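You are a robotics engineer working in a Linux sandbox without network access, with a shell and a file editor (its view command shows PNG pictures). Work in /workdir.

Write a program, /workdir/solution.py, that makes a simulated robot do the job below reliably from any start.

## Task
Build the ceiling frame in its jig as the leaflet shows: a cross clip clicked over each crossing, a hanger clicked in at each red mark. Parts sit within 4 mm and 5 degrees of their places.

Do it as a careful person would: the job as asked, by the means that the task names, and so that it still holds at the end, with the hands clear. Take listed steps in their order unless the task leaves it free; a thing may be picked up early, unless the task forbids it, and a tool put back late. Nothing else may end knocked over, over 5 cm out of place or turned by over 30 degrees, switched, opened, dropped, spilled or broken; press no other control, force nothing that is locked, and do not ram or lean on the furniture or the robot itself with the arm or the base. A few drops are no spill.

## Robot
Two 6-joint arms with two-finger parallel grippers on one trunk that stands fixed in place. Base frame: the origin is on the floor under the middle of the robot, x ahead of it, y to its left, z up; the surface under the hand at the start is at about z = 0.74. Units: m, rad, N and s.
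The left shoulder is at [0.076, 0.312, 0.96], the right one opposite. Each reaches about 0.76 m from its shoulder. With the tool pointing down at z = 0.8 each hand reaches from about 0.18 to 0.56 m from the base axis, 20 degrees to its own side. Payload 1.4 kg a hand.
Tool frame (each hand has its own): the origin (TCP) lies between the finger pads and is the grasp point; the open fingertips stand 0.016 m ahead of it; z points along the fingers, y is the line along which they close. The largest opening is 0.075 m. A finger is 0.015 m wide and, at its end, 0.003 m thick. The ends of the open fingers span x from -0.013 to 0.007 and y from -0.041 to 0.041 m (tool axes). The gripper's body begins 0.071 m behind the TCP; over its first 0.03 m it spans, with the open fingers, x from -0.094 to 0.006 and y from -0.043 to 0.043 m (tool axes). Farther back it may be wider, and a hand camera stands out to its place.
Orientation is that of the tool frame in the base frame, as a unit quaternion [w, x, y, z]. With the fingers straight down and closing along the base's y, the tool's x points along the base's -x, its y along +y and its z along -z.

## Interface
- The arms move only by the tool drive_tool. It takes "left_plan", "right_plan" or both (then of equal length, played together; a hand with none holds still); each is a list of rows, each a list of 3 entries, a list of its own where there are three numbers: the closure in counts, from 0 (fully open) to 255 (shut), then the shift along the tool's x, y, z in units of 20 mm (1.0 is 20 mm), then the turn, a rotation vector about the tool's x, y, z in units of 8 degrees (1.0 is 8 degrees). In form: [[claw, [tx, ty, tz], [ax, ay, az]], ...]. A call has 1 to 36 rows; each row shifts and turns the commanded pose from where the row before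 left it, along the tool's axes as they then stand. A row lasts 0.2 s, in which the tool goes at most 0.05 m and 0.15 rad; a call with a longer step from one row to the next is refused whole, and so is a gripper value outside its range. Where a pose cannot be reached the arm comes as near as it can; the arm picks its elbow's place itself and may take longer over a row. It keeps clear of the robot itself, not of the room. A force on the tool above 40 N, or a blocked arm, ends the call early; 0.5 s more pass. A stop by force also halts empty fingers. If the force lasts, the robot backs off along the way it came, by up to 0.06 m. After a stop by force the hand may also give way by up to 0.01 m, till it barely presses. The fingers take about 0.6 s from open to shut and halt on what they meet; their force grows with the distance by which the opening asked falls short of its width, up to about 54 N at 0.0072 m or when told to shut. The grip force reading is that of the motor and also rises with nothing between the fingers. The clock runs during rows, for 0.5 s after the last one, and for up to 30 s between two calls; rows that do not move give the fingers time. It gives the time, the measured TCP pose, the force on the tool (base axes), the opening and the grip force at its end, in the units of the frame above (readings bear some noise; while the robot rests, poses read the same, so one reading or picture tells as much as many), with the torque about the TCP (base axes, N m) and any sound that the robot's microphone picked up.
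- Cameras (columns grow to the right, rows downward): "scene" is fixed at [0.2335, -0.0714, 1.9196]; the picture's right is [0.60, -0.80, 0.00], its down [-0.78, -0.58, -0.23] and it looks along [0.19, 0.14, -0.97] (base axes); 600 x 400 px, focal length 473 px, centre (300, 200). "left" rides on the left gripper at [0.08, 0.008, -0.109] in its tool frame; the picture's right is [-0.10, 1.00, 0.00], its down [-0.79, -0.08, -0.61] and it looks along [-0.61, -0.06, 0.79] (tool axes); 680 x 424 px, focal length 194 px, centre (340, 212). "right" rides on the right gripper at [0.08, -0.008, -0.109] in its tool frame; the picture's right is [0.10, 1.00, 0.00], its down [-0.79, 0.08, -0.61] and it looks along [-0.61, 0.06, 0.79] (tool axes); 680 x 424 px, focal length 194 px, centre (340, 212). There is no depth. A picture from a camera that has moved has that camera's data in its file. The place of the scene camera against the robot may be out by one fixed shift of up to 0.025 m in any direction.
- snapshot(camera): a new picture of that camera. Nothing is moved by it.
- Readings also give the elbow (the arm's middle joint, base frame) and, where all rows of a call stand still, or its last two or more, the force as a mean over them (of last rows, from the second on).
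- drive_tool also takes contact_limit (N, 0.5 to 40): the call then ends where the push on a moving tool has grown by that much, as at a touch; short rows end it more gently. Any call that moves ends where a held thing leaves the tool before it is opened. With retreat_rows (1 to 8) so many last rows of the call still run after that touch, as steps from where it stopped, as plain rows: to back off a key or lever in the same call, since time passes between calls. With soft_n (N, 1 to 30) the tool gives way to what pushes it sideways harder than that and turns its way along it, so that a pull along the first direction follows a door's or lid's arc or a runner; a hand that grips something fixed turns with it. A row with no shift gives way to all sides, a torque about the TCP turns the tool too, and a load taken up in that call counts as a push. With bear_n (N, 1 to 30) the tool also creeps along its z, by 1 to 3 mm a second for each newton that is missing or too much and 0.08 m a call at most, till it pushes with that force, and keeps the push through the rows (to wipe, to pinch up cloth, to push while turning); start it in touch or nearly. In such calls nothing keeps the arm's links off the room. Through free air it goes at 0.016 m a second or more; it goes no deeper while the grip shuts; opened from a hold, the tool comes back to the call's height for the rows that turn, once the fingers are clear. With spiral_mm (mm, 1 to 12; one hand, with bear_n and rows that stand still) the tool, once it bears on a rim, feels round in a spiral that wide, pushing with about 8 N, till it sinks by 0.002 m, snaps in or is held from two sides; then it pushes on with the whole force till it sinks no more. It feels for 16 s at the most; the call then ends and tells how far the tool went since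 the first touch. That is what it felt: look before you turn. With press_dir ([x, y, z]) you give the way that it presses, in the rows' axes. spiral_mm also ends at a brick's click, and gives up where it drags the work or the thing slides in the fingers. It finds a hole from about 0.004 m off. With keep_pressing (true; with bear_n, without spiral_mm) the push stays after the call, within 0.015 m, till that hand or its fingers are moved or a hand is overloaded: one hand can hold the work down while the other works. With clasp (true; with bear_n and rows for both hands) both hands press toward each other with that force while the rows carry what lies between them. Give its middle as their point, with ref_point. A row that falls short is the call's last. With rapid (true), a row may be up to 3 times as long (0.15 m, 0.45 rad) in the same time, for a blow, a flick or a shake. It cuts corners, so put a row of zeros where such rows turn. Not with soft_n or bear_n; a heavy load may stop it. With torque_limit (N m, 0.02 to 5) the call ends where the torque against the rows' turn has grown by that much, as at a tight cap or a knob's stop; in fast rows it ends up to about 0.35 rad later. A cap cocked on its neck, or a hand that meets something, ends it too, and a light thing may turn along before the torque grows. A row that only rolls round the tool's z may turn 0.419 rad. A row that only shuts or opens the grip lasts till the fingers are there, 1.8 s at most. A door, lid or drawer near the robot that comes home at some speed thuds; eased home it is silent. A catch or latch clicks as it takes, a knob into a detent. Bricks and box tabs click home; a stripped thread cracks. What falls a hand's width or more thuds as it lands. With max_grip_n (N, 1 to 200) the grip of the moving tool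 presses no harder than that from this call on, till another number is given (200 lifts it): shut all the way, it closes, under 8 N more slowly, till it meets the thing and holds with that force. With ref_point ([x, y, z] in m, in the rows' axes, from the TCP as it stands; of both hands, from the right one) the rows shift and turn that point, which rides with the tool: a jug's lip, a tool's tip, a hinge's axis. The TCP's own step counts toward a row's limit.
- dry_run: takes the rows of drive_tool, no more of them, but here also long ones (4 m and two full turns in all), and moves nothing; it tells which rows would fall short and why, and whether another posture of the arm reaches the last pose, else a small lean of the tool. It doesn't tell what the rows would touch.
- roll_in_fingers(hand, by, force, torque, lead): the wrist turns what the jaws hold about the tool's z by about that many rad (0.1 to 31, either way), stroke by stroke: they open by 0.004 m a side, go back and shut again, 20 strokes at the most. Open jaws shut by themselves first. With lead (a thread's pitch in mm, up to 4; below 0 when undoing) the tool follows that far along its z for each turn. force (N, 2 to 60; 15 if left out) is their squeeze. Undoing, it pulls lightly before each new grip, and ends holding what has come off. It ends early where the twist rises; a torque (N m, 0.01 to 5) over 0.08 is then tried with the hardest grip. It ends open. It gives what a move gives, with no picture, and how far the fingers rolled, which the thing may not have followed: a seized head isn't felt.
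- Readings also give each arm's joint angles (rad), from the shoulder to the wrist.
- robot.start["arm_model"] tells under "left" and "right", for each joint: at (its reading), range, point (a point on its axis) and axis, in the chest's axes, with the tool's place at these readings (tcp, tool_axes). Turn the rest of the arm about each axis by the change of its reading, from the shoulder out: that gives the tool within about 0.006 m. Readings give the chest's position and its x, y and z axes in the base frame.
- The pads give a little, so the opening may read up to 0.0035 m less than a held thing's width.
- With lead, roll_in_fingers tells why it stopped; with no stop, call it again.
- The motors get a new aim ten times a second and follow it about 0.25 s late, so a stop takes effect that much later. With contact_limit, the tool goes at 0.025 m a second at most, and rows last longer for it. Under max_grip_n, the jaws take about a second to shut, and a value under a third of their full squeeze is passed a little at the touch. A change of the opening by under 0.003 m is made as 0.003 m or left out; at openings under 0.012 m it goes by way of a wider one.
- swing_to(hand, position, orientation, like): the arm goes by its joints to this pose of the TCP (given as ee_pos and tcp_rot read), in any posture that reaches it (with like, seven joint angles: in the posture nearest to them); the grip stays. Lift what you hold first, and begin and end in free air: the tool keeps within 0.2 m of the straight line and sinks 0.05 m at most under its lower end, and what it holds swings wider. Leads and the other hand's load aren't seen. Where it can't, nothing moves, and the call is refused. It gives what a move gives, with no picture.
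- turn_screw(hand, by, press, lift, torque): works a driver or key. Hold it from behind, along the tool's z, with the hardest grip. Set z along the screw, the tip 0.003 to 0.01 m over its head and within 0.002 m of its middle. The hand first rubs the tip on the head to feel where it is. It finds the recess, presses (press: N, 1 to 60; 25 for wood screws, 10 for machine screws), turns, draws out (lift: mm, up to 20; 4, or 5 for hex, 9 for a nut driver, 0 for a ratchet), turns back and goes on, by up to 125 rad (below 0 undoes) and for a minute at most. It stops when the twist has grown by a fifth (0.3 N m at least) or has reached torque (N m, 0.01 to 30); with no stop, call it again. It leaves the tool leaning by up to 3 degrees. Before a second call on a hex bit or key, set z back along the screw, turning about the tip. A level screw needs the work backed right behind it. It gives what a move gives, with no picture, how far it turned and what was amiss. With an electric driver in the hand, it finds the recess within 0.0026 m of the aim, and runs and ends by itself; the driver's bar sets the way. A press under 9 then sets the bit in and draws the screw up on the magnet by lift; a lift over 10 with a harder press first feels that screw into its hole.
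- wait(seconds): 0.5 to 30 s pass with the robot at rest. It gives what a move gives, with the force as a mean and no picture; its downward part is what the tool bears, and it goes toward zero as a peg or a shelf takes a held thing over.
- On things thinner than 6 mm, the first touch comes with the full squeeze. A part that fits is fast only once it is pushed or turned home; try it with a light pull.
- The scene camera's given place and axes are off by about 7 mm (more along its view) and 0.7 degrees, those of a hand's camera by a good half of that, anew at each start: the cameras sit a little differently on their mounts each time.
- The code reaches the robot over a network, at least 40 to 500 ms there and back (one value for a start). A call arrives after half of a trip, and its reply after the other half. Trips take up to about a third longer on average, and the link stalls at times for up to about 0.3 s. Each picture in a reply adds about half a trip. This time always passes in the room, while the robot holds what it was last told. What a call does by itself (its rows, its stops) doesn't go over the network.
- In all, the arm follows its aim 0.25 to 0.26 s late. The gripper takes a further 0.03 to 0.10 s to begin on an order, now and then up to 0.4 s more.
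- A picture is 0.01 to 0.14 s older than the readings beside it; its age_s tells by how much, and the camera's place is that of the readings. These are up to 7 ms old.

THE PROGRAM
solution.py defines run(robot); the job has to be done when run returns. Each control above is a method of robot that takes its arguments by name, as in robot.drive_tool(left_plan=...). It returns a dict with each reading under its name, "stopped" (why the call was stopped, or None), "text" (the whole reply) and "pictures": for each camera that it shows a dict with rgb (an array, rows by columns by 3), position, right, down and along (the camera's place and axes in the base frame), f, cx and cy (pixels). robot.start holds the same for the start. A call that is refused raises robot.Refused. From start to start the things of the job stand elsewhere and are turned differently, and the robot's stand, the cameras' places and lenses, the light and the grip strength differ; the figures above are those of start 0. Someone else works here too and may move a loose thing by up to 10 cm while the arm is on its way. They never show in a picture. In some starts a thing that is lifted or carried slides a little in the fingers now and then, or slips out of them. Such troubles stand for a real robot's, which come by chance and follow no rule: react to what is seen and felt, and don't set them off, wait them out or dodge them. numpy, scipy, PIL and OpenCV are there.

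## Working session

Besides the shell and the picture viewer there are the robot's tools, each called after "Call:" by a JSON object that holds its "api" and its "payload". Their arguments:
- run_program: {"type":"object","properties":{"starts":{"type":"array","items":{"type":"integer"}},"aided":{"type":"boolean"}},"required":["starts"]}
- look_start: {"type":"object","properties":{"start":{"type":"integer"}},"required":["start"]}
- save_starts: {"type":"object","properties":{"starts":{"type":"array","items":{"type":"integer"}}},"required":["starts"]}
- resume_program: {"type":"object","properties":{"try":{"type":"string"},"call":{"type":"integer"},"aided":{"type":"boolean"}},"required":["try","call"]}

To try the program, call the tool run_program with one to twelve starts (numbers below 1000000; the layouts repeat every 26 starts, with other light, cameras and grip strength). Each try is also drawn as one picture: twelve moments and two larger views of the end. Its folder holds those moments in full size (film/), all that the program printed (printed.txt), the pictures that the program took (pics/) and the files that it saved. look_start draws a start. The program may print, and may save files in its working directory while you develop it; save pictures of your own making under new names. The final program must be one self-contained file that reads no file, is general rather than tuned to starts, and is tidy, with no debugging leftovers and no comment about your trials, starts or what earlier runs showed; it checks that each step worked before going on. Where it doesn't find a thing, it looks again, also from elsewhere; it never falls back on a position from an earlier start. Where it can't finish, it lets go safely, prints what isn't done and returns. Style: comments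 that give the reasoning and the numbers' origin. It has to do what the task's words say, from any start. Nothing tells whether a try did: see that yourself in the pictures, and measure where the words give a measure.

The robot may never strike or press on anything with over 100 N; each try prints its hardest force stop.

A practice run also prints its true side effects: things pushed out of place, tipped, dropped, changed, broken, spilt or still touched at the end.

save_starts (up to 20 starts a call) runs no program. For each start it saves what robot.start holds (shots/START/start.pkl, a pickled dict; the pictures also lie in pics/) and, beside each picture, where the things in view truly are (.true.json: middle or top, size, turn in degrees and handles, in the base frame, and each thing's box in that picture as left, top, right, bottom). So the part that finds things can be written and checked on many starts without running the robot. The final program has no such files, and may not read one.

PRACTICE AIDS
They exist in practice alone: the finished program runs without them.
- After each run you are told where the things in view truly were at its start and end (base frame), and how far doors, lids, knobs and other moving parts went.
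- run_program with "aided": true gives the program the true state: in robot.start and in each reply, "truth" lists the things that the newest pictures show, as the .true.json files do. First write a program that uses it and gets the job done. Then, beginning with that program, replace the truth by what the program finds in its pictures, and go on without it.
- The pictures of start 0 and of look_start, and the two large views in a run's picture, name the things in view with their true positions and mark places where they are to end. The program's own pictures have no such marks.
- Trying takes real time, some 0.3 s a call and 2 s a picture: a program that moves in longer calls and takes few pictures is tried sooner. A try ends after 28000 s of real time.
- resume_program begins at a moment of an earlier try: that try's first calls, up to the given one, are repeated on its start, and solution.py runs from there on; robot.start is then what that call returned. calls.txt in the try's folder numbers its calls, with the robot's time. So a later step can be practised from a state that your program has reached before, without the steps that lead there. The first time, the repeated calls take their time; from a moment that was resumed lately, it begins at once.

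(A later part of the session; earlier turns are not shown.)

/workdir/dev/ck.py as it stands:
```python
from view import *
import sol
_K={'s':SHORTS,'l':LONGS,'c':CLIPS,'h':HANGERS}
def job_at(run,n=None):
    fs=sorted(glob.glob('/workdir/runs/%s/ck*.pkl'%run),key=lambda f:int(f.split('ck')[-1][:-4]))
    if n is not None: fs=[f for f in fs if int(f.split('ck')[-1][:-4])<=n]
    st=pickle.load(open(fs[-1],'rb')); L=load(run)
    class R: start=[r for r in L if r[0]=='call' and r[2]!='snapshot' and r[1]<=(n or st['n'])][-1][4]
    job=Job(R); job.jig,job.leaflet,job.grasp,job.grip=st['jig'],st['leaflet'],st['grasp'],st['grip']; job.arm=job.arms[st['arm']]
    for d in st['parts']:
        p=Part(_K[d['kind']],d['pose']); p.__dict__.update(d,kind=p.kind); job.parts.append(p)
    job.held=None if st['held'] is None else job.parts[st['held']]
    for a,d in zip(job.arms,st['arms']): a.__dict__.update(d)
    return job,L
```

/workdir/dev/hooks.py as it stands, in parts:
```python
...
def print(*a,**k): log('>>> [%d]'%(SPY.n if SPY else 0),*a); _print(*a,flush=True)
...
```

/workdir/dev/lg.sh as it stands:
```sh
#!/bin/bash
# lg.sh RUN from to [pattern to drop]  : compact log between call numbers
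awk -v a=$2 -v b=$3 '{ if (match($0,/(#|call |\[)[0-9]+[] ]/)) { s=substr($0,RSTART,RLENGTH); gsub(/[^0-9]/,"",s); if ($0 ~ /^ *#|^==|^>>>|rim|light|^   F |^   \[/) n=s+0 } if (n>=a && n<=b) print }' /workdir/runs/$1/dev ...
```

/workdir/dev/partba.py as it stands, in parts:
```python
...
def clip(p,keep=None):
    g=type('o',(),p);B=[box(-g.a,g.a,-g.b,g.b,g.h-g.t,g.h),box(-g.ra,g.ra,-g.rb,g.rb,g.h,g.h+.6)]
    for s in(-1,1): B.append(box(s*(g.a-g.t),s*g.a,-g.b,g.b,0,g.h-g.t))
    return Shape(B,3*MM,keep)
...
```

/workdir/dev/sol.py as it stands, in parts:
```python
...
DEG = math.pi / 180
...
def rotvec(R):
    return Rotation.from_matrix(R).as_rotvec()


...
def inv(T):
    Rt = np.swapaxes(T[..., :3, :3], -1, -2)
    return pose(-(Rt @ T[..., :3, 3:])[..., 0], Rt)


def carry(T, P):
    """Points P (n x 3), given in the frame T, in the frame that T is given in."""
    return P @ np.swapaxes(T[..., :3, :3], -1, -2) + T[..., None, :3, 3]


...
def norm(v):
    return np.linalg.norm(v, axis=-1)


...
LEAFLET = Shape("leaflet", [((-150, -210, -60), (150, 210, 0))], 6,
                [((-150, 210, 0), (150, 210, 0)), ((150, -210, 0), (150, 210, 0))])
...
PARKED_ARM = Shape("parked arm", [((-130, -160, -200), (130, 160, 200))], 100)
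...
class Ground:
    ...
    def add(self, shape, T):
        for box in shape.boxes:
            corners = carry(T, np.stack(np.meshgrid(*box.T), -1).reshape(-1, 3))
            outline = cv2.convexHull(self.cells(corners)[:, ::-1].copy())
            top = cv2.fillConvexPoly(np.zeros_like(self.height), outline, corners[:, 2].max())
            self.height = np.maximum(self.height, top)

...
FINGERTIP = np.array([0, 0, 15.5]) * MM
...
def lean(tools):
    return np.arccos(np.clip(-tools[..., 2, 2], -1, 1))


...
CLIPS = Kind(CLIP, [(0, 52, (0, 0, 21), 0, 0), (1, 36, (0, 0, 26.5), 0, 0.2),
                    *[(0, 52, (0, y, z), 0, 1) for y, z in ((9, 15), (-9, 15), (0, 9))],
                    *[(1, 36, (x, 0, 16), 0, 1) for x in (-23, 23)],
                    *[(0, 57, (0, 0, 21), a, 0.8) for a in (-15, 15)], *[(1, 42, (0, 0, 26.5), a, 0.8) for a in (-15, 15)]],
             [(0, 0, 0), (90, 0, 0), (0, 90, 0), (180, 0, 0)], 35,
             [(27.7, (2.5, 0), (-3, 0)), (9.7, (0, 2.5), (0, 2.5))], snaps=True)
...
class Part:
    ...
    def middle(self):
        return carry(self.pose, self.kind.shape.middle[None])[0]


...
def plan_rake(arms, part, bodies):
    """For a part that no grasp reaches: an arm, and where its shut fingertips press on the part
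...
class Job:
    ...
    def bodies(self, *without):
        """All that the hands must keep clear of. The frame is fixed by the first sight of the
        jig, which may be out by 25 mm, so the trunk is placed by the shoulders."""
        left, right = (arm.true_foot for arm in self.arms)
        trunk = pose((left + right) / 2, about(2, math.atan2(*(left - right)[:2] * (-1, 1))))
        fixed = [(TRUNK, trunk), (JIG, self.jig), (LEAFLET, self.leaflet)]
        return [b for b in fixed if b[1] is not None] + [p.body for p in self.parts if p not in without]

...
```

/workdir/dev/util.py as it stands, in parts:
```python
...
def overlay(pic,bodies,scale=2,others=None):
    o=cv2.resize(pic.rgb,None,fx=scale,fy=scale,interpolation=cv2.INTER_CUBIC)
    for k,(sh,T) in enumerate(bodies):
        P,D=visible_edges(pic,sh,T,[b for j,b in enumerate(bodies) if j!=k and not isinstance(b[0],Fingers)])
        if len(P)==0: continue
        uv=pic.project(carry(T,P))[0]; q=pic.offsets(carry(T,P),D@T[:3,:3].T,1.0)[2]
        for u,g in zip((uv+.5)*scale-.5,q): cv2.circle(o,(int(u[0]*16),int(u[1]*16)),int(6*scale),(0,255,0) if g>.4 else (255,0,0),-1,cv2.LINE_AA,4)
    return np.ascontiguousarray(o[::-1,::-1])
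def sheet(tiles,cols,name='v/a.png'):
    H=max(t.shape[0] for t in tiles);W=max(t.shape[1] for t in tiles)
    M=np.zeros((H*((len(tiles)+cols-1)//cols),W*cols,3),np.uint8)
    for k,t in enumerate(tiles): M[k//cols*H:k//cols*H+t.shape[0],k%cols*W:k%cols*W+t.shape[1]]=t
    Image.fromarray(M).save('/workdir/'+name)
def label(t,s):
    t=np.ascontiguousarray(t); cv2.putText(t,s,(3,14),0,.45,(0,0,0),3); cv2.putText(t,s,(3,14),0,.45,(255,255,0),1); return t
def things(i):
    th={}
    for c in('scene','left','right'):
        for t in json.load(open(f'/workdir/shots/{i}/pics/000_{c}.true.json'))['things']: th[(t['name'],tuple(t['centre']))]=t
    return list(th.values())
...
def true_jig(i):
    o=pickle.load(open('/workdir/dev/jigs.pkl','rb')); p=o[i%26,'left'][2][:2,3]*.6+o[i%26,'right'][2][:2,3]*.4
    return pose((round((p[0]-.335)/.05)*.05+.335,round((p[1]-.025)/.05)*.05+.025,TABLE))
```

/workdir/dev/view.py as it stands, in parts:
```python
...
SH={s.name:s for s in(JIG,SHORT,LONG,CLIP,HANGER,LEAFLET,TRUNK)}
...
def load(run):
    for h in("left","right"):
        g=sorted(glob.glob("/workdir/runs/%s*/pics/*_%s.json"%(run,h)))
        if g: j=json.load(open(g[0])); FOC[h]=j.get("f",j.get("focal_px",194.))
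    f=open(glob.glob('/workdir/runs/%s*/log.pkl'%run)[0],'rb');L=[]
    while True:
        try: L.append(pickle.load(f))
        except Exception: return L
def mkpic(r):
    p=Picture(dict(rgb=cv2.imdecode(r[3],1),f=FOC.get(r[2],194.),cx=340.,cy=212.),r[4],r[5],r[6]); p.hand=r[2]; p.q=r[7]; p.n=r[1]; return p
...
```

```bash
cd /workdir/dev && export OMP_NUM_THREADS=1 OPENBLAS_NUM_THREADS=1; cat > t_tr.py <<'EOF'
# t_tr.py run letter from to : changes of the truth
from view import *
L=load(sys.argv[1]); last=None
for r in L:
    if r[0]=='call' and int(sys.argv[3])<=r[1]<=int(sys.argv[4]) and r[4].get('truth'):
        s=[(tuple(int(round(1000*v)) for v in t['centre']),int(t['yaw']),t['tilt']) for t in r[4]['truth'] if t['name'][0]==sys.argv[2]]
        if last is None or any(min(max(abs(np.subtract(a[0],b[0])).max(),abs(a[2]-b[2])) for b in last)>int(sys.argv[5]) for a in s): print(r[1],r[2][:4],s); last=s or last
EOF
python t_tr.py 016_start6 l 130 900 3 | cut -c1-150 | head -50; python t_tr.py 016_start2 c 1408 1470 1 | cut -c1-200 | head -30
```

```text
130 driv [((495, -134, 749), -3, 0), ((437, -214, 749), 3, 0)]
143 driv [((495, -134, 749), -3, 0), ((432, -215, 775), 3, 1)]
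145 driv [((495, -134, 749), -3, 0), ((376, 122, 786), 90, 1), ((823, 121, 873), -90, 0)]
147 driv [((495, -134, 749), -3, 0), ((376, 123, 797), 90, 1), ((823, 121, 873), -90, 0)]
150 driv [((495, -134, 749), -3, 0), ((374, 131, 784), 90, 2), ((823, 121, 873), -90, 0)]
153 driv [((495, -134, 749), -3, 0), ((374, 124, 792), 90, 0), ((823, 121, 873), -90, 0)]
155 driv [((495, -134, 749), -3, 0), ((377, 127, 800), 90, 1), ((823, 121, 873), -90, 0)]
156 driv [((495, -134, 749), -3, 0), ((374, 124, 795), 90, 1), ((823, 121, 873), -90, 0)]
160 driv [((495, -134, 749), -3, 0), ((374, 126, 781), 90, 1), ((823, 121, 873), -90, 0)]
175 driv [((489, -127, 765), -3, 3), ((375, 126, 779), 90, 0), ((823, 121, 873), -90, 0)]
177 driv [((494, 128, 796), -90, 2), ((375, 126, 779), 90, 0), ((823, 121, 873), -90, 0)]
179 driv [((498, 126, 799), -90, 1), ((375, 126, 779), 90, 0), ((823, 121, 873), -90, 0)]
180 driv [((494, 125, 798), -90, 1), ((375, 126, 779), 90, 0), ((823, 121, 873), -90, 0)]
182 driv [((494, 125, 779), -90, 0), ((375, 126, 779), 90, 0), ((823, 121, 873), -90, 0)]
207 driv [((494, 125, 779), -90, 0), ((372, 125, 784), 89, 2)]
261 driv [((494, 125, 779), -90, 0), ((369, 125, 784), 88, 2), ((823, 121, 873), -90, 0)]
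268 driv [((494, 125, 779), -90, 0), ((365, 125, 784), 87, 2), ((823, 121, 873), -90, 0)]
1408 driv [((495, 63, 825), -89, 0), ((495, 188, 825), -90, 0), ((375, 63, 825), 90, 0), ((635, -331, 753), -100, 96)]
```

```bash
cd /workdir/dev && export OMP_NUM_THREADS=1 OPENBLAS_NUM_THREADS=1; ./lg.sh 016_start2 1408 1440 | head -30; python - <<'EOF'
from ck import *
job,L=job_at('016_start2',1408)
a=job.arms[1]
for r in L:
    if r[0]=='call' and 1409<=r[1]<=1422:
        o=r[4]
        if r[2]!='snapshot':
            job.link.state=o; T=a.tool
            print(r[1],r[2],{k:(len(v) if 'plan' in k else v) for k,v in r[3].items()},np.round(carry(T,FINGERTIP[None])[0]*1000),round(lean(T)/DEG),o['right_force'],o['right_opening'],[(t['centre'],t['yaw']) for t in o.get('truth',[]) if t['tilt']>80])
        else: print(r[1],'snap')
p=[p for p in job.parts if p.seat is None][0]; print(p.pose,p.middle)
print(plan_rake(job.arms,p,job.bodies(p)))
EOF
```

```text
== call 1408 t 2882 : advanced, seated 14/15
rake hanger right [0.62 -0.34 0.75] 20.00000000000001 [-0.16 0. 0.]
 #1412 part hanger sc 0.85 seen 0.67 odd 2.7 [2. -3.1 -2.7] [-0.4 -0. -0.7]
== call 1437 t 2956 : found again, seated 14/15
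 truth err [('l', 8), ('l', 10), ('s', 10), ('s', 10), ('s', 9), ('c', 8), ('c', 9), ('h', 12), ('h', 9), ('h', 11), ('c', 8), ('c', 10), ('c', 11), ('c', 12), ('h', 19)]
== call 1437 t 2956 : advanced, seated 14/15
rake hanger right [0.62 -0.35 0.75] 20.00000000000001 [-0.16 0. 0.]
 #1440 part hanger sc 0.88 seen 0.67 odd 2.3 [0.4 0.6 -2.4] [-0.4 0. -0.1]
1409 drive_tool {'left_plan': 16} [ 218. -499.  957.] 1 [-0.4, 0.1, -0.4] 0.0352 [([0.635, -0.331, 0.753], -100.0)]
1410 drive_tool {'right_plan': 1} [ 218. -498.  957.] 1 [-0.2, 0.4, -0.5] 0.075 [([0.635, -0.331, 0.753], -100.0)]
1411 drive_tool {'right_plan': 19} [ 610. -344.  818.] 20 [-2.4, 0.3, 0.4] 0.075 [([0.635, -0.331, 0.753], -100.0)]
1412 snap
1413 drive_tool {'right_plan': 1} [ 611. -344.  817.] 20 [0.7, 0.3, -0.5] 0.0 [([0.635, -0.331, 0.753], -100.0)]
1414 drive_tool {'right_plan': 10} [ 625. -348.  773.] 20 [1.1, -0.2, 1.2] 0.0 [([0.635, -0.331, 0.753], -100.0)]
1415 drive_tool {'right_plan': 6} [ 623. -345.  768.] 20 [-6.6, 0.3, 0.6] 0.0 [([0.635, -0.331, 0.753], -100.0)]
1416 drive_tool {'right_plan': 36} [ 451. -344.  739.] 15 [1.6, 0.3, -0.9] 0.0 [([0.635, -0.331, 0.753], -100.0)]
1417 drive_tool {'right_plan': 2} [ 445. -344.  740.] 15 [0.7, -0.4, 0.1] 0.0 [([0.635, -0.331, 0.753], -100.0)]
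1418 drive_tool {'right_plan': 8} [ 459. -345.  801.] 19 [2.8, 0.0, -0.7] 0.0 [([0.635, -0.331, 0.753], -100.0)]
1419 drive_tool {'right_plan': 1} [ 459. -345.  801.] 19 [-0.1, -0.3, 0.1] 0.075 [([0.635, -0.331, 0.753], -100.0)]
1420 drive_tool {'right_plan': 11} [ 473. -350.  884.] 11 [-0.2, 0.9, -0.6] 0.075 [([0.635, -0.331, 0.753], -100.0)]
1421 snap
1422 drive_tool {'right_plan': 14} [ 463. -348.  881.] 16 [-0.9, -0.2, -0.9] 0.075 [([0.635, -0.331, 0.753], -100.0)]
[[ 0.02  0.98 -0.18  0.63]
 [ 0.1  -0.18 -0.98 -0.29]
 [-0.99  0.   -0.1   0.76]
 [ 0.    0.    0.    1.  ]] [ 0.62 -0.34  0.75]
(<sol.Arm object at 0x7fc206537ed0>, array([[-0.  ,  0.94,  0.34,  0.62],
       [ 1.  ,  0.  ,  0.  , -0.34],
       [-0.  ,  0.34, -0.94,  0.77],
       [ 0.  ,  0.  ,  0.  ,  1.  ]]), array([-0.16,  0.  ,  0.  ]))
```

```bash
cd /workdir/dev && export OMP_NUM_THREADS=1 OPENBLAS_NUM_THREADS=1; cat t_plan.py; python - <<'EOF'
from util import *
for i in range(26):
    th=things(i); j=true_jig(i)[:2,3]
    far=[(t['name'][0],t['centre'][:2],int(t['yaw']),t['tilt'],round(min(norm(np.array(t['centre'][:2])-(0.06,s*.3)) for s in(1,-1)),2)) for t in th if t['name']!='leaflet']
    print(i,j,[(t['centre'][:2],t['yaw']) for t in th if t['name']=='leaflet'],[f for f in far if f[-1]>.56])
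EOF
python t_tr.py 016_start10 g 0 783 8 | cut -c1-250 | head -30
```

```text
import time; t0=time.time()
from util import *
import sol
print('import %.1f'%(time.time()-t0),[len(k.grasps) for k in (SHORTS,LONGS,CLIPS,HANGERS)])
class R: start=pickle.load(open('/workdir/shots/0/start.pkl','rb'))
link=Link(R); arms=[Arm(link,h) for h in('left','right')]
for i in (map(int,sys.argv[1:]) if len(sys.argv)>1 else range(26)):
    J=true_jig(i); parts=true_parts(i); t0=time.time()
    fixed=[(JIG,J),(TRUNK,pose((.06,0,.96))),(LEAFLET,J@pose((0.28,0,0))@LEAFLET_ON_FOOT)]
    bw=lambda *ps: fixed+[p.body for p in parts if p not in ps]
    out=[]
    for kind,seats in STEPS:
        seats=[J@s for s in seats]; n=0
        while seats and n<14:
            n+=1; loose=[p for p in parts if p.kind is kind and p.seat is None]
            pl=Plan(arms,J,kind,seats,bw()); c=pl.choose(loose,bw) if loose else None
            if c is None and loose:
                p=min(loose,key=lambda p:min(norm(p.pose[:3,3]-a.foot) for a in arms)); r=plan_rake(arms,p,bw(p))
                if r: out.append('RAKE%s%d:%s%s'%(r[0].hand[0],lean(r[1])/DEG,np.round(p.pose[:2,3],2),np.round(r[2][:2],2))); p.pose=pose(r[2])@p.pose; continue
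            if c is None:
                out.append('!!%s%s'%(kind.shape.name[:2],[np.round(p.pose[:2,3],2).tolist() for p in loose])); break
            p,a,g=c; a=arms[a]; l0=lean(p.pose@kind.grasps[g])/DEG
            d=pl.destination(a,kind.grasps[g],g)
            if d is None: out.append('!!dest'); break
            T,final=d
            out.append('%s%s%d%s%s%d'%(kind.shape.name[0],a.hand[0].upper(),l0,'' if kind.square[g] else '*','>' if final else '~' if T[2,2]>.9 else '_',lean(T@kind.grasps[g])/DEG))
            p.lay(T)
            if final: p.seat=T; seats=[s for s in seats if norm(s[:3,3]-T[:3,3])>.01]
    print(i,J[:2,3],len(parts),'%.0fs'%(time.time()-t0),len(out),' '.join(out),flush=True)
0 [0.44 0.12] [] [('g', [0.641, 0.269], -32, 0, np.float64(0.58)), ('g', [0.64, 0.163], 19, 0, np.float64(0.6)), ('g', [0.63, 0.09], 16, 0, np.float64(0.61)), ('g', [0.636, -0.009], 3, 0, np.float64(0.65)), ('g', [0.734, -0.083], -179, 0, np.float64(0.71)), ('c', [0.722, -0.264], 28, 96, np.float64(0.66))]
1 [0.44 0.08] [] [('g', [0.635, 0.448], 87, 0, np.float64(0.59)), ('g', [0.622, 0.22], -53, 0, np.float64(0.57)), ('g', [0.641, 0.112], -2, 0, np.float64(0.61)), ('g', [0.668, 0.04], 20, 0, np.float64(0.66)), ('g', [0.658, -0.035], -127, 0, np.float64(0.65)), ('g', [0.671, -0.132], -41, 0, np.float64(0.63)), ('c', [0.681, -0.377], 129, 96, np.float64(0.63))]
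2 [0.44 0.12] [] [('g', [0.646, 0.379], 11, 0, np.float64(0.59)), ('g', [0.671, 0.265], -2, 0, np.float64(0.61)), ('g', [0.67, 0.162], 167, 0, np.float64(0.63)), ('g', [0.631, 0.069], 98, 0, np.float64(0.62)), ('g', [0.648, -0.012], 79, 0, np.float64(0.65)), ('g', [0.701, -0.141], -53, 0, np.float64(0.66)), ('c', [0.635, -0.331], -100, 96, np.float64(0.58))]
3 [0.34 0.08] [] []
4 [0.39 0.03] [] [('g', [0.647, 0.289], 172, 0, np.float64(0.59)), ('g', [0.604, 0.084], -11, 0, np.float64(0.59)), ('g', [0.605, -0.007], -12, 0, np.float64(0.62))]
5 [0.44 0.03] [] [('g', [0.631, 0.293], -18, 0, np.float64(0.57)), ('g', [0.631, 0.166], 154, 0, np.float64(0.59)), ('g', [0.66, 0.082], 163, 0, np.float64(0.64)), ('g', [0.646, -0.022], 15, 0, np.float64(0.65)), ('g', [0.681, -0.114], -96, 0, np.float64(0.65)), ('g', [0.606, -0.13], 114, 0, np.float64(0.57))]
6 [0.44 0.12] [] [('s', [0.605, 0.622], 116, 0, np.float64(0.63)), ('g', [0.665, 0.344], -114, 0, np.float64(0.61)), ('g', [0.623, 0.245], -87, 0, np.float64(0.57)), ('g', [0.669, 0.182], 3, 0, np.float64(0.62)), ('g', [0.641, 0.091], 53, 0, np.float64(0.62)), ('g', [0.674, -0.021], 10, 0, np.float64(0.67)), ('g', [0.594, -0.054], -100, 0, np.float64(0.59))]
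7 [0.39 0.18] [] [('g', [0.605, 0.107], 39, 0, np.float64(0.58)), ('g', [0.643, -0.137], -62, 0, np.float64(0.61))]
8 [0.44 0.12] [] [('g', [0.62, 0.412], 135, 0, np.float64(0.57)), ('g', [0.647, 0.298], 52, 0, np.float64(0.59)), ('g', [0.679, 0.22], 160, 0, np.float64(0.62)), ('g', [0.666, 0.132], 112, 0, np.float64(0.63)), ('g', [0.649, 0.041], -66, 0, np.float64(0.64)), ('g', [0.665, -0.073], 134, 0, np.float64(0.65))]
9 [0.34 0.08] [([0.72, 0.047], -90.0)] [('g', [0.638, 0.326], -119, 0, np.float64(0.58)), ('g', [0.545, 0.007], -125, 0, np.float64(0.57))]
10 [0.44 0.12] [] [('g', [0.634, 0.246], 164, 0, np.float64(0.58)), ('g', [0.622, 0.172], 0, 0, np.float64(0.58)), ('g', [0.655, 0.04], 172, 0, np.float64(0.65)), ('g', [0.657, -0.028], 44, 0, np.float64(0.66)), ('g', [0.785, -0.103], -103, 0, np.float64(0.75)), ('c', [0.664, -0.276], -117, 0, np.float64(0.6))]
11 [0.44 0.03] [] [('g', [0.687, 0.293], 135, 0, np.float64(0.63)), ('g', [0.645, 0.203], -44, 0, np.float64(0.59)), ('g', [0.674, 0.013], -81, 0, np.float64(0.68)), ('g', [0.625, 0.09], -98, 0, np.float64(0.6)), ('g', [0.669, -0.107], 169, 0, np.float64(0.64)), ('g', [0.631, -0.175], -3, 0, np.float64(0.58)), ('c', [0.644, -0.417], 36, 96, np.float64(0.6))]
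12 [0.39 0.03] [] [('g', [0.595, -0.02], 108, 0, np.float64(0.6)), ('g', [0.595, -0.103], 25, 0, np.float64(0.57)), ('g', [0.621, -0.172], -1, 0, np.float64(0.58))]
13 [ 0.39 -0.03] [] [('g', [0.636, 0.29], -141, 0, np.float64(0.58)), ('g', [0.579, 0.024], -141, 0, np.float64(0.59)), ('g', [0.573, -0.046], 12, 0, np.float64(0.57)), ('g', [0.602, -0.128], 24, 0, np.float64(0.57)), ('c', [0.678, -0.389], 99, 96, np.float64(0.62))]
14 [0.39 0.03] [] [('g', [0.611, -0.011], -60, 0, np.float64(0.62)), ('g', [0.665, -0.224], 25, 0, np.float64(0.61))]
15 [0.34 0.03] [] []
16 [0.44 0.12] [] [('g', [0.649, 0.381], -94, 0, np.float64(0.59)), ('g', [0.639, 0.255], -6, 0, np.float64(0.58)), ('g', [0.67, 0.181], 61, 0, np.float64(0.62)), ('g', [0.674, 0.085], -29, 0, np.float64(0.65)), ('g', [0.633, 0.007], -96, 0, np.float64(0.64)), ('g', [0.64, -0.062], -17, 0, np.float64(0.63)), ('c', [0.635, -0.405], 141, 96, np.float64(0.58))]
17 [0.39 0.18] [] [('g', [0.64, 0.437], 166, 0, np.float64(0.6)), ('g', [0.629, 0.071], 94, 0, np.float64(0.61)), ('g', [0.641, -0.074], 78, 0, np.float64(0.62))]
18 [0.34 0.08] [] [('g', [0.64, 0.343], -171, 0, np.float64(0.58)), ('g', [0.565, 0.045], 5, 0, np.float64(0.57))]
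19 [0.39 0.08] [] [('g', [0.601, 0.119], 10, 0, np.float64(0.57)), ('g', [0.58, 0.046], 75, 0, np.float64(0.58)), ('g', [0.604, -0.027], 27, 0, np.float64(0.61)), ('g', [0.607, -0.102], -6, 0, np.float64(0.58)), ('c', [0.629, -0.255], -117, 0, np.float64(0.57))]
20 [ 0.44 -0.03] [] [('g', [0.651, 0.154], -126, 0, np.float64(0.61)), ('g', [0.63, 0.0], 129, 0, np.float64(0.64)), ('g', [0.64, -0.077], -7, 0, np.float64(0.62)), ('g', [0.638, -0.152], 158, 0, np.float64(0.6)), ('g', [0.649, -0.226], 1, 0, np.float64(0.59)), ('c', [0.637, -0.517], 13, 96, np.float64(0.62))]
21 [0.44 0.12] [] [('g', [0.638, 0.323], -18, 0, np.float64(0.58)), ('g', [0.668, 0.256], 158, 0, np.float64(0.61)), ('g', [0.665, 0.167], 22, 0, np.float64(0.62)), ('g', [0.668, 0.09], -90, 0, np.float64(0.64)), ('g', [0.666, -0.043], 124, 0, np.float64(0.66)), ('g', [0.702, -0.198], 110, 0, np.float64(0.65)), ('c', [0.628, -0.3], 45, 96, np.float64(0.57))]
22 [0.34 0.08] [([0.708, 0.042], -87.0)] []
23 [0.39 0.08] [] [('g', [0.596, 0.042], 30, 0, np.float64(0.59)), ('g', [0.594, -0.078], -9, 0, np.float64(0.58)), ('g', [0.615, -0.18], 102, 0, np.float64(0.57))]
24 [0.34 0.03] [] []
25 [0.39 0.08] [] [('g', [0.629, 0.387], 112, 0, np.float64(0.58)), ('g', [0.574, 0.023], -103, 0, np.float64(0.58)), ('g', [0.609, -0.057], -112, 0, np.float64(0.6)), ('g', [0.611, -0.131], 10, 0, np.float64(0.58))]
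1 driv [((613, 395, 755), 53, 0), ((634, 246, 755), 164, 0), ((622, 172, 755), 0, 0), ((655, 40, 755), 172, 0), ((657, -28, 755), 44, 0), ((785, -103, 755), -103, 0)]
350 driv [((613, 395, 755), 53, 0), ((634, 246, 755), 164, 0), ((614, 195, 755), 8, 0), ((654, 42, 755), 174, 0), ((657, -28, 755), 44, 0), ((785, -103, 755), -103, 0)]
478 driv [((611, 397, 780), 53, 1), ((634, 246, 755), 164, 0), ((614, 195, 755), 8, 0), ((654, 42, 755), 174, 0), ((657, -28, 755), 44, 0), ((785, -103, 755), -103, 0)]
480 driv [((372, -2, 816), 0, 2), ((634, 246, 755), 164, 0), ((614, 195, 755), 8, 0), ((654, 42, 755), 174, 0), ((657, -28, 755), 44, 0), ((785, -103, 755), -103, 0)]
485 driv [((375, 6, 789), -1, 2), ((634, 246, 755), 164, 0), ((614, 195, 755), 8, 0), ((654, 42, 755), 174, 0), ((657, -28, 755), 44, 0), ((785, -103, 755), -103, 0)]
486 driv [((375, 1, 777), -1, 2), ((634, 246, 755), 164, 0), ((614, 195, 755), 8, 0), ((654, 42, 755), 174, 0), ((657, -28, 755), 44, 0), ((785, -103, 755), -103, 0)]
504 driv [((375, 0, 775), 0, 0), ((634, 246, 755), 164, 0), ((614, 196, 779), 8, 1), ((654, 42, 755), 174, 0), ((657, -28, 755), 44, 0), ((785, -103, 755), -103, 0)]
506 driv [((375, 0, 775), 0, 0), ((634, 246, 755), 164, 0), ((377, 123, 815), 0, 1), ((654, 42, 755), 174, 0), ((657, -28, 755), 44, 0), ((785, -103, 755), -103, 0)]
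510 driv [((375, 0, 775), 0, 0), ((634, 246, 755), 164, 0), ((380, 128, 802), 0, 2), ((654, 42, 755), 174, 0), ((657, -28, 755), 44, 0), ((785, -103, 755), -103, 0)]
516 driv [((375, 0, 775), 0, 0), ((634, 246, 755), 164, 0), ((375, 129, 788), 0, 3), ((654, 42, 755), 174, 0), ((657, -28, 755), 44, 0), ((785, -103, 755), -103, 0)]
520 driv [((376, 0, 775), 0, 0), ((634, 246, 755), 164, 0), ((377, 124, 807), 0, 0), ((654, 42, 755), 174, 0), ((657, -28, 755), 44, 0), ((785, -103, 755), -103, 0)]
525 driv [((375, 0, 775), 0, 0), ((634, 246, 755), 164, 0), ((375, 129, 789), 0, 3), ((654, 42, 755), 174, 0), ((657, -28, 755), 44, 0), ((785, -103, 755), -103, 0)]
526 driv [((375, 0, 775), 0, 0), ((634, 246, 755), 164, 0), ((375, 126, 777), -1, 3), ((654, 42, 755), 174, 0), ((657, -28, 755), 44, 0), ((785, -103, 755), -103, 0)]
542 driv [((375, 0, 775), 0, 0), ((631, 248, 782), 164, 1), ((375, 126, 775), -1, 0), ((654, 42, 755), 174, 0), ((657, -28, 755), 44, 0), ((785, -103, 755), -103, 0)]
544 driv [((375, 0, 775), 0, 0), ((376, 252, 816), -180, 0), ((375, 126, 775), -1, 0), ((654, 42, 755), 174, 0), ((657, -28, 755), 44, 0), ((785, -103, 755), -103, 0)]
549 driv [((375, 0, 775), 0, 0), ((378, 250, 803), -180, 1), ((375, 126, 775), -1, 0), ((654, 42, 755), 174, 0), ((657, -28, 755), 44, 0), ((785, -103, 755), -103, 0)]
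552 driv [((375, 0, 775), 0, 0), ((374, 251, 791), 180, 1), ((375, 126, 775), -1, 0), ((654, 42, 755), 174, 0), ((657, -28, 755), 44, 0), ((785, -103, 755), -103, 0)]
553 driv [((375, 0, 775), 0, 0), ((375, 250, 776), 180, 1), ((375, 126, 775), -1, 0), ((654, 42, 755), 174, 0), ((657, -28, 755), 44, 0), ((785, -103, 755), -103, 0)]
571 driv [((375, 0, 775), 0, 0), ((375, 250, 775), 180, 0), ((375, 126, 775), -1, 0), ((649, 46, 782), 174, 2), ((657, -28, 755), 44, 0), ((785, -103, 755), -103, 0)]
573 driv [((375, 0, 775), 0, 0), ((375, 250, 775), 180, 0), ((375, 126, 775), -1, 0), ((499, 0, 813), 180, 1), ((657, -28, 755), 44, 0), ((785, -103, 755), -103, 0)]
575 driv [((375, 0, 775), 0, 0), ((375, 250, 775), 180, 0), ((375, 126, 775), -1, 0), ((498, 1, 803), 179, 0), ((657, -28, 755), 44, 0), ((785, -103, 755), -103, 0)]
576 driv [((375, 0, 775), 0, 0), ((375, 250, 775), 180, 0), ((375, 126, 775), -1, 0), ((497, -2, 813), 179, 0), ((657, -28, 755), 44, 0), ((785, -103, 755), -103, 0)]
580 driv [((375, 0, 775), 0, 0), ((375, 250, 775), 180, 0), ((375, 126, 775), -1, 0), ((501, 2, 803), 179, 0), ((657, -28, 755), 44, 0), ((785, -103, 755), -103, 0)]
583 driv [((375, 0, 775), 0, 0), ((375, 250, 775), 180, 0), ((375, 126, 775), -1, 0), ((500, 1, 812), 179, 1), ((657, -28, 755), 44, 0), ((785, -103, 755), -103, 0)]
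586 driv [((375, 0, 775), 0, 0), ((375, 250, 775), 180, 0), ((375, 126, 775), -1, 0), ((499, 2, 803), 179, 0), ((657, -28, 755), 44, 0), ((785, -103, 755), -103, 0)]
590 driv [((375, 0, 775), 0, 0), ((375, 250, 775), 180, 0), ((375, 126, 775), -1, 0), ((498, 2, 812), 180, 0), ((657, -28, 755), 44, 0), ((785, -103, 755), -103, 0)]
597 driv [((375, 0, 775), 0, 0), ((375, 250, 775), 180, 0), ((375, 126, 775), -1, 0), ((495, 8, 786), 179, 2), ((657, -28, 755), 44, 0), ((785, -103, 755), -103, 0)]
601 driv [((376, 0, 775), 0, 0), ((375, 250, 775), 180, 0), ((375, 126, 775), -1, 0), ((497, 2, 812), 180, 1), ((657, -28, 755), 44, 0), ((785, -103, 755), -103, 0)]
603 driv [((376, 0, 775), 0, 0), ((375, 250, 775), 180, 0), ((375, 126, 775), -1, 0), ((496, 5, 839), 180, 2), ((657, -28, 755), 44, 0), ((785, -103, 755), -103, 0)]
604 driv [((376, 0, 775), 0, 0), ((375, 250, 775), 180, 0), ((375, 126, 775), -1, 0), ((381, 394, 776), 177, 1), ((657, -28, 755), 44, 0), ((785, -103, 755), -103, 0)]
```

```bash
cd /workdir/dev && export OMP_NUM_THREADS=1 OPENBLAS_NUM_THREADS=1; python - <<'EOF'
from ck import *
job,L=job_at('016_start10')
print(job.jig[:3,3],job.leaflet, [a.true_foot for a in job.arms])
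print([(t['centre'],t['yaw'],t['size']) for r in L if r[0]=='call' for t in r[4].get('truth',[]) if t['name']=='leaflet'][:1])
for p in job.parts:
    if p.seat is None: print(p.kind.shape.name,p.middle.round(3),p.level)
print(carry(job.leaflet,np.array([(-.15,.21,0),(-.15,-.21,0),(.15,.21,0),(.15,-.21,0)])))
pics=[r for r in L if r[0]=='pic' and r[1]>735]
p=[p for p in job.parts if p.seat is None and p.kind is CLIPS][0]
best=sorted(pics,key=lambda r:norm((r[4]@r[5])[:3,3]-p.middle))[:3]
tiles=[label(overlay(mkpic(r),[(LEAFLET,job.leaflet),p.body],scale=1.3),str(r[1])) for r in best]
tiles.append(cv2.resize(np.array(Image.open('/workdir/shots/10/pics/000_scene.png').convert('RGB')),None,fx=1.38,fy=1.38))
sheet(tiles,2)
EOF
```

```text
[0.44 0.11 0.74] [[ 0.5   0.06 -0.86  0.81]
 [-0.03  1.    0.05  0.14]
 [ 0.87  0.    0.5   0.87]
 [ 0.    0.    0.    1.  ]] [array([0.1 , 0.32, 0.95]), array([ 0.02, -0.28,  0.96])]
[([0.822, 0.183, 0.873], -89.0, [0.42, 0.193, 0.265])]
hanger [ 0.53 -0.37  0.75] True
hanger [ 0.29 -0.34  0.75] True
hanger [ 0.44 -0.32  0.75] True
hanger [ 0.63 -0.31  0.79] True
clip [ 0.32 -0.02  0.78] False
[[ 0.75  0.35  0.74]
 [ 0.73 -0.07  0.74]
 [ 0.9   0.34  1.  ]
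 [ 0.88 -0.08  1.  ]]
```

View /workdir/v/a.png

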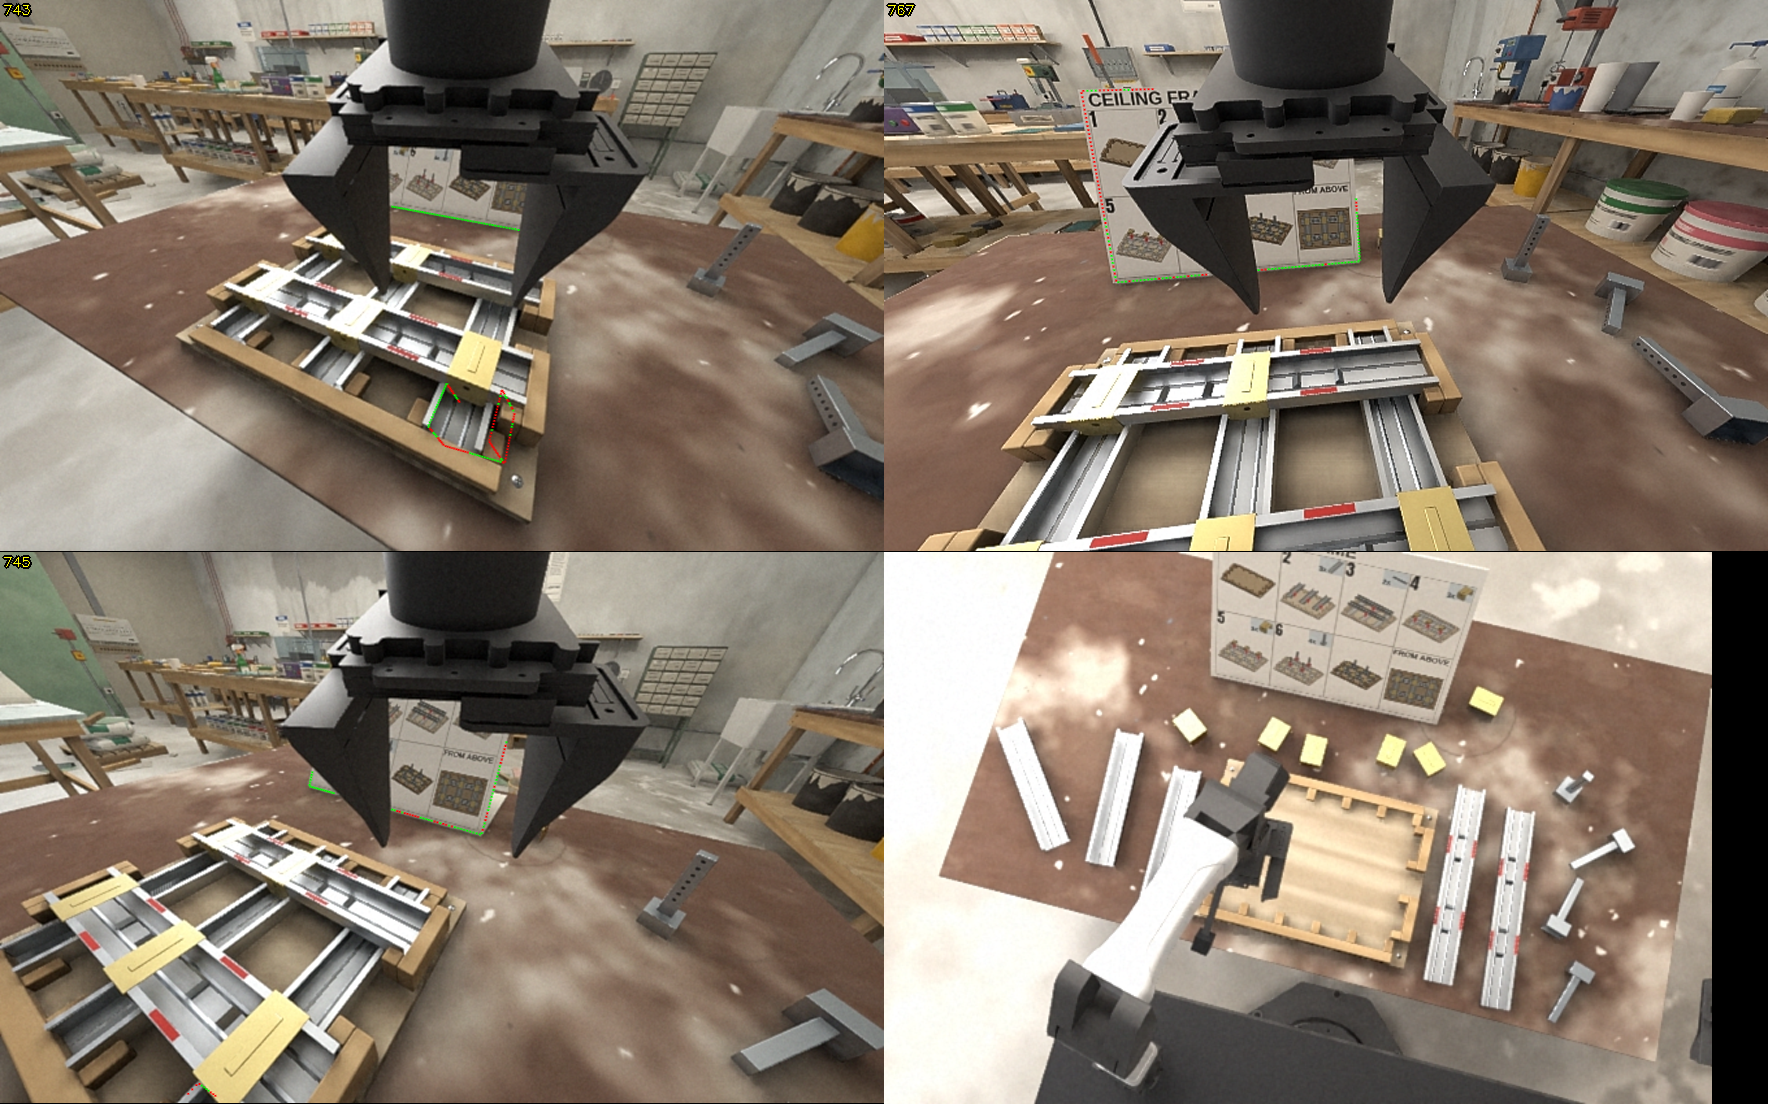

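```bash
cd /workdir/dev && export OMP_NUM_THREADS=1 OPENBLAS_NUM_THREADS=1; cp -r ../src src_ctx5; cat > mkbench.py <<'EOF'
# collects the fits of held and lying parts, with the truth in the believed frame
from view import *
out=[]
LET={'short channel':'s','long channel':'l','clip':'g','hanger':'c'}
for d in sorted(glob.glob('/workdir/runs/01[4-9]_*')):
    run=d.split('/')[-1]; L=load(run); st=int(run.split('start')[1])
    cks=glob.glob(d+'/ck*.pkl')
    if not cks: continue
    J=pickle.load(open(cks[0],'rb'))['jig']
    calls={r[1]:r for r in L if r[0]=='call'}; pics={r[1]:r for r in L if r[0]=='pic'}
    seated=[t['centre'][:2] for r in calls.values() for t in r[4].get('truth',[]) if t['name'][0]=='s' and abs(t['centre'][2]-.761)<.001]
    if not seated: print(run,'no truth'); continue
    TJ=true_jig(st); F=J@inv(TJ)
    seen=set(); n=0
    for r in L:
        if r[0]=='fit' and r[2] in LET and r[1]<1000 and r[11] in('sight_held','sight_part') and r[1] in pics:
            key=(r[1],r[2],r[11],tuple(r[4][:3,3].round(4)))
            if key in seen: continue
            seen.add(key)
            sh=SH[r[2]]; tr=[t for t in calls[r[1]][4].get('truth',[]) if t['name'][0]==LET[r[2]] and t['name']!='leaflet']
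            if not tr: continue
            ref=r[3][:3,3] if r[11]=='sight_held' else carry(r[4],sh.middle[None])[0]
            t=min(tr,key=lambda t:norm(carry(F,np.array([t['centre']]))[0]-ref)+(0 if r[11]!='sight_held' else -2*min(t['centre'][2]-.74,.04)*0))
            if r[11]=='sight_held': t=min(tr,key=lambda t:norm(carry(F,np.array([t['centre']]))[0]-carry(r[4],sh.middle[None])[0]))
            jf=[f for f in L if f[0]=='fit' and f[1]==r[1] and f[2]=='jig']
            out.append(dict(run=run,n=r[1],name=r[2],who=r[11],tool=r[3],expected=r[4],doubt=r[5],others=r[6],result=r[7],score=r[8],centre=carry(F,np.array([t['centre']]))[0],yaw=t['yaw']+rotvec(F[:3,:3])[2]/DEG,tilt=t['tilt'],
                            jig=bool(jf) and jf[0][8]>.65 and jf[0][9]>.15)); n+=1
    pickle.dump({k:pics[k] for k in {o['n'] for o in out if o['run']==run}},open('/workdir/dev/bench/%s.pkl'%run,'wb'))
    print(run,n,np.round(J[:2,3]-TJ[:2,3],3),round(rotvec(J[:3,:3])[2]/DEG,1),np.round(np.median(seated,0)-TJ[:2,3],3))
pickle.dump(out,open('bench/all.pkl','wb'))
EOF
mkdir -p bench; python mkbench.py; cat > bench.py <<'EOF'
from view import *
import sol
ALL=pickle.load(open('/workdir/dev/bench/all.pkl','rb')); _C={}
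SH['parked arm']=PARKED_ARM
def getpic(o):
    if o['run'] not in _C: _C.clear(); _C[o['run']]=pickle.load(open('/workdir/dev/bench/%s.pkl'%o['run'],'rb'))
    p=mkpic(_C[o['run']][o['n']]); p.tool=o['tool']; return p
def others(o): return [(SH[a],b) for a,b in o['others']]
def err(o,T):
    sh=SH[o['name']]; c=carry(T,sh.middle[None])[0]-o['centre']
    tilt=math.acos(np.clip(T[2,2],-1,1))/DEG
    yaw=(math.atan2(T[1,0],T[0,0])/DEG-o['yaw']+90)%180-90 if o['tilt']<30 else 0
    return c*1000,yaw,tilt-o['tilt']
def good(o,T,mm=4):
    c,y,t=err(o,T); return norm(c)<mm and abs(y)<4 and abs(t)<5
EOF
python - <<'EOF'
from bench import *
for who in('sight_held','sight_part'):
  for nm in('short channel','long channel','clip','hanger'):
    S=[o for o in ALL if o['name']==nm and o['who']==who and o['jig']]
    G=[o for o in S if good(o,o['result'])]; E=np.array([np.r_[err(o,o['result'])] for o in G])
    print(who,nm,len(S),len(G),'mean',E.mean(0),'sd',E.std(0),'score',np.percentile([o['score'] for o in G],[1,10,50,90]))
EOF
```

```text
014_start15 no truthTraceback (most recent call last):
  File "/workdir/dev/mkbench.py", line 16, in <module>
    if r[0]=='fit' and r[2] in LET and r[1]<1000 and r[11] in('sight_held','sight_part') and r[1] in pics:
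                                                     ~^^^^
IndexError: tuple index out of range
Traceback (most recent call last):
  File "<stdin>", line 1, in <module>
  File "/workdir/dev/bench.py", line 3, in <module>
    ALL=pickle.load(open('/workdir/dev/bench/all.pkl','rb')); _C={}
                    ~~~~^^^^^^^^^^^^^^^^^^^^^^^^^^^^^^^^^^^
FileNotFoundError: [Errno 2] No such file or directory: '/workdir/dev/bench/all.pkl'
```

```bash
cd /workdir/dev && export OMP_NUM_THREADS=1 OPENBLAS_NUM_THREADS=1; sed -i "s/if r\[0\]=='fit' and r\[2\] in LET and/if r[0]=='fit' and len(r)>11 and r[2] in LET and/; s/01\[4-9\]_/01[5-9]_/" mkbench.py; python mkbench.py; python - <<'EOF'
from bench import *
for who in('sight_held','sight_part'):
  for nm in('short channel','long channel','clip','hanger'):
    S=[o for o in ALL if o['name']==nm and o['who']==who and o['jig']]
    G=[o for o in S if good(o,o['result'])]; E=np.array([np.r_[err(o,o['result'])] for o in G])
    print(who,nm,len(S),len(G),'mean',E.mean(0),'sd',E.std(0),'score',np.percentile([o['score'] for o in G],[1,10,50,90]))
EOF
```

```text
015_start15 123 [0.01 0.01] -2.0 [0. 0.]
015_start18 83 [-0.   -0.01] -2.5 [0. 0.]
015_start22 41 [-0. -0.] 2.8 [ 0. -0.]
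015_start5 no truth
016_start1 204 [-0.01 -0.  ] -0.8 [0.   0.05]
016_start10 204 [ 0.   -0.01] -4.8 [0. 0.]
016_start15 12 [0.01 0.01] -1.9 [0. 0.]
016_start2 392 [-0.   -0.01] -1.3 [-0.  0.]
016_start22 258 [-0. -0.] 2.8 [0. 0.]
016_start3 237 [0.   0.01] 0.1 [ 0. -0.]
016_start6 494 [ 0.01 -0.  ] -1.4 [-0.  0.]
016_start7 195 [-0.    0.01] 0.2 [-0.  0.]
sight_held short channel 185 99 mean [-0.53 -0.18 -0.06 -0.05 -0.29] sd [0.76 0.43 0.54 0.21 0.6 ] score [0.78 0.81 0.86 0.92]
sight_held long channel 76 36 mean [-0.01  0.01 -0.6   0.01 -0.18] sd [0.45 1.15 0.56 0.27 0.47] score [0.69 0.72 0.78 0.81]
sight_held clip 320 281 mean [-0.18  0.03 -0.77 -0.14 -0.93] sd [0.76 0.73 0.8  0.78 1.22] score [0.65 0.71 0.83 0.87]
sight_held hanger 63 62 mean [-0.3   0.16 -0.23  0.1  -0.22] sd [0.7  0.98 1.12 0.58 0.61] score [0.79 0.8  0.86 0.9 ]
sight_part short channel 303 265 mean [-0.39 -0.24 -0.15 -0.05  0.54] sd [0.61 0.51 0.74 0.2  0.39] score [0.56 0.65 0.81 0.92]
sight_part long channel 269 165 mean [-0.13  0.13 -0.63  0.01  0.76] sd [0.65 0.73 0.7  0.29 0.75] score [0.59 0.68 0.77 0.86]
sight_part clip 105 65 mean [-0.36  0.25 -0.6   0.12  0.33] sd [0.62 1.05 0.62 0.81 0.2 ] score [0.65 0.69 0.78 0.85]
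sight_part hanger 65 55 mean [ 0.44  0.93 -0.64 -0.06  0.22] sd [0.91 0.9  1.44 0.6  0.65] score [0.   0.67 0.87 0.91]
```

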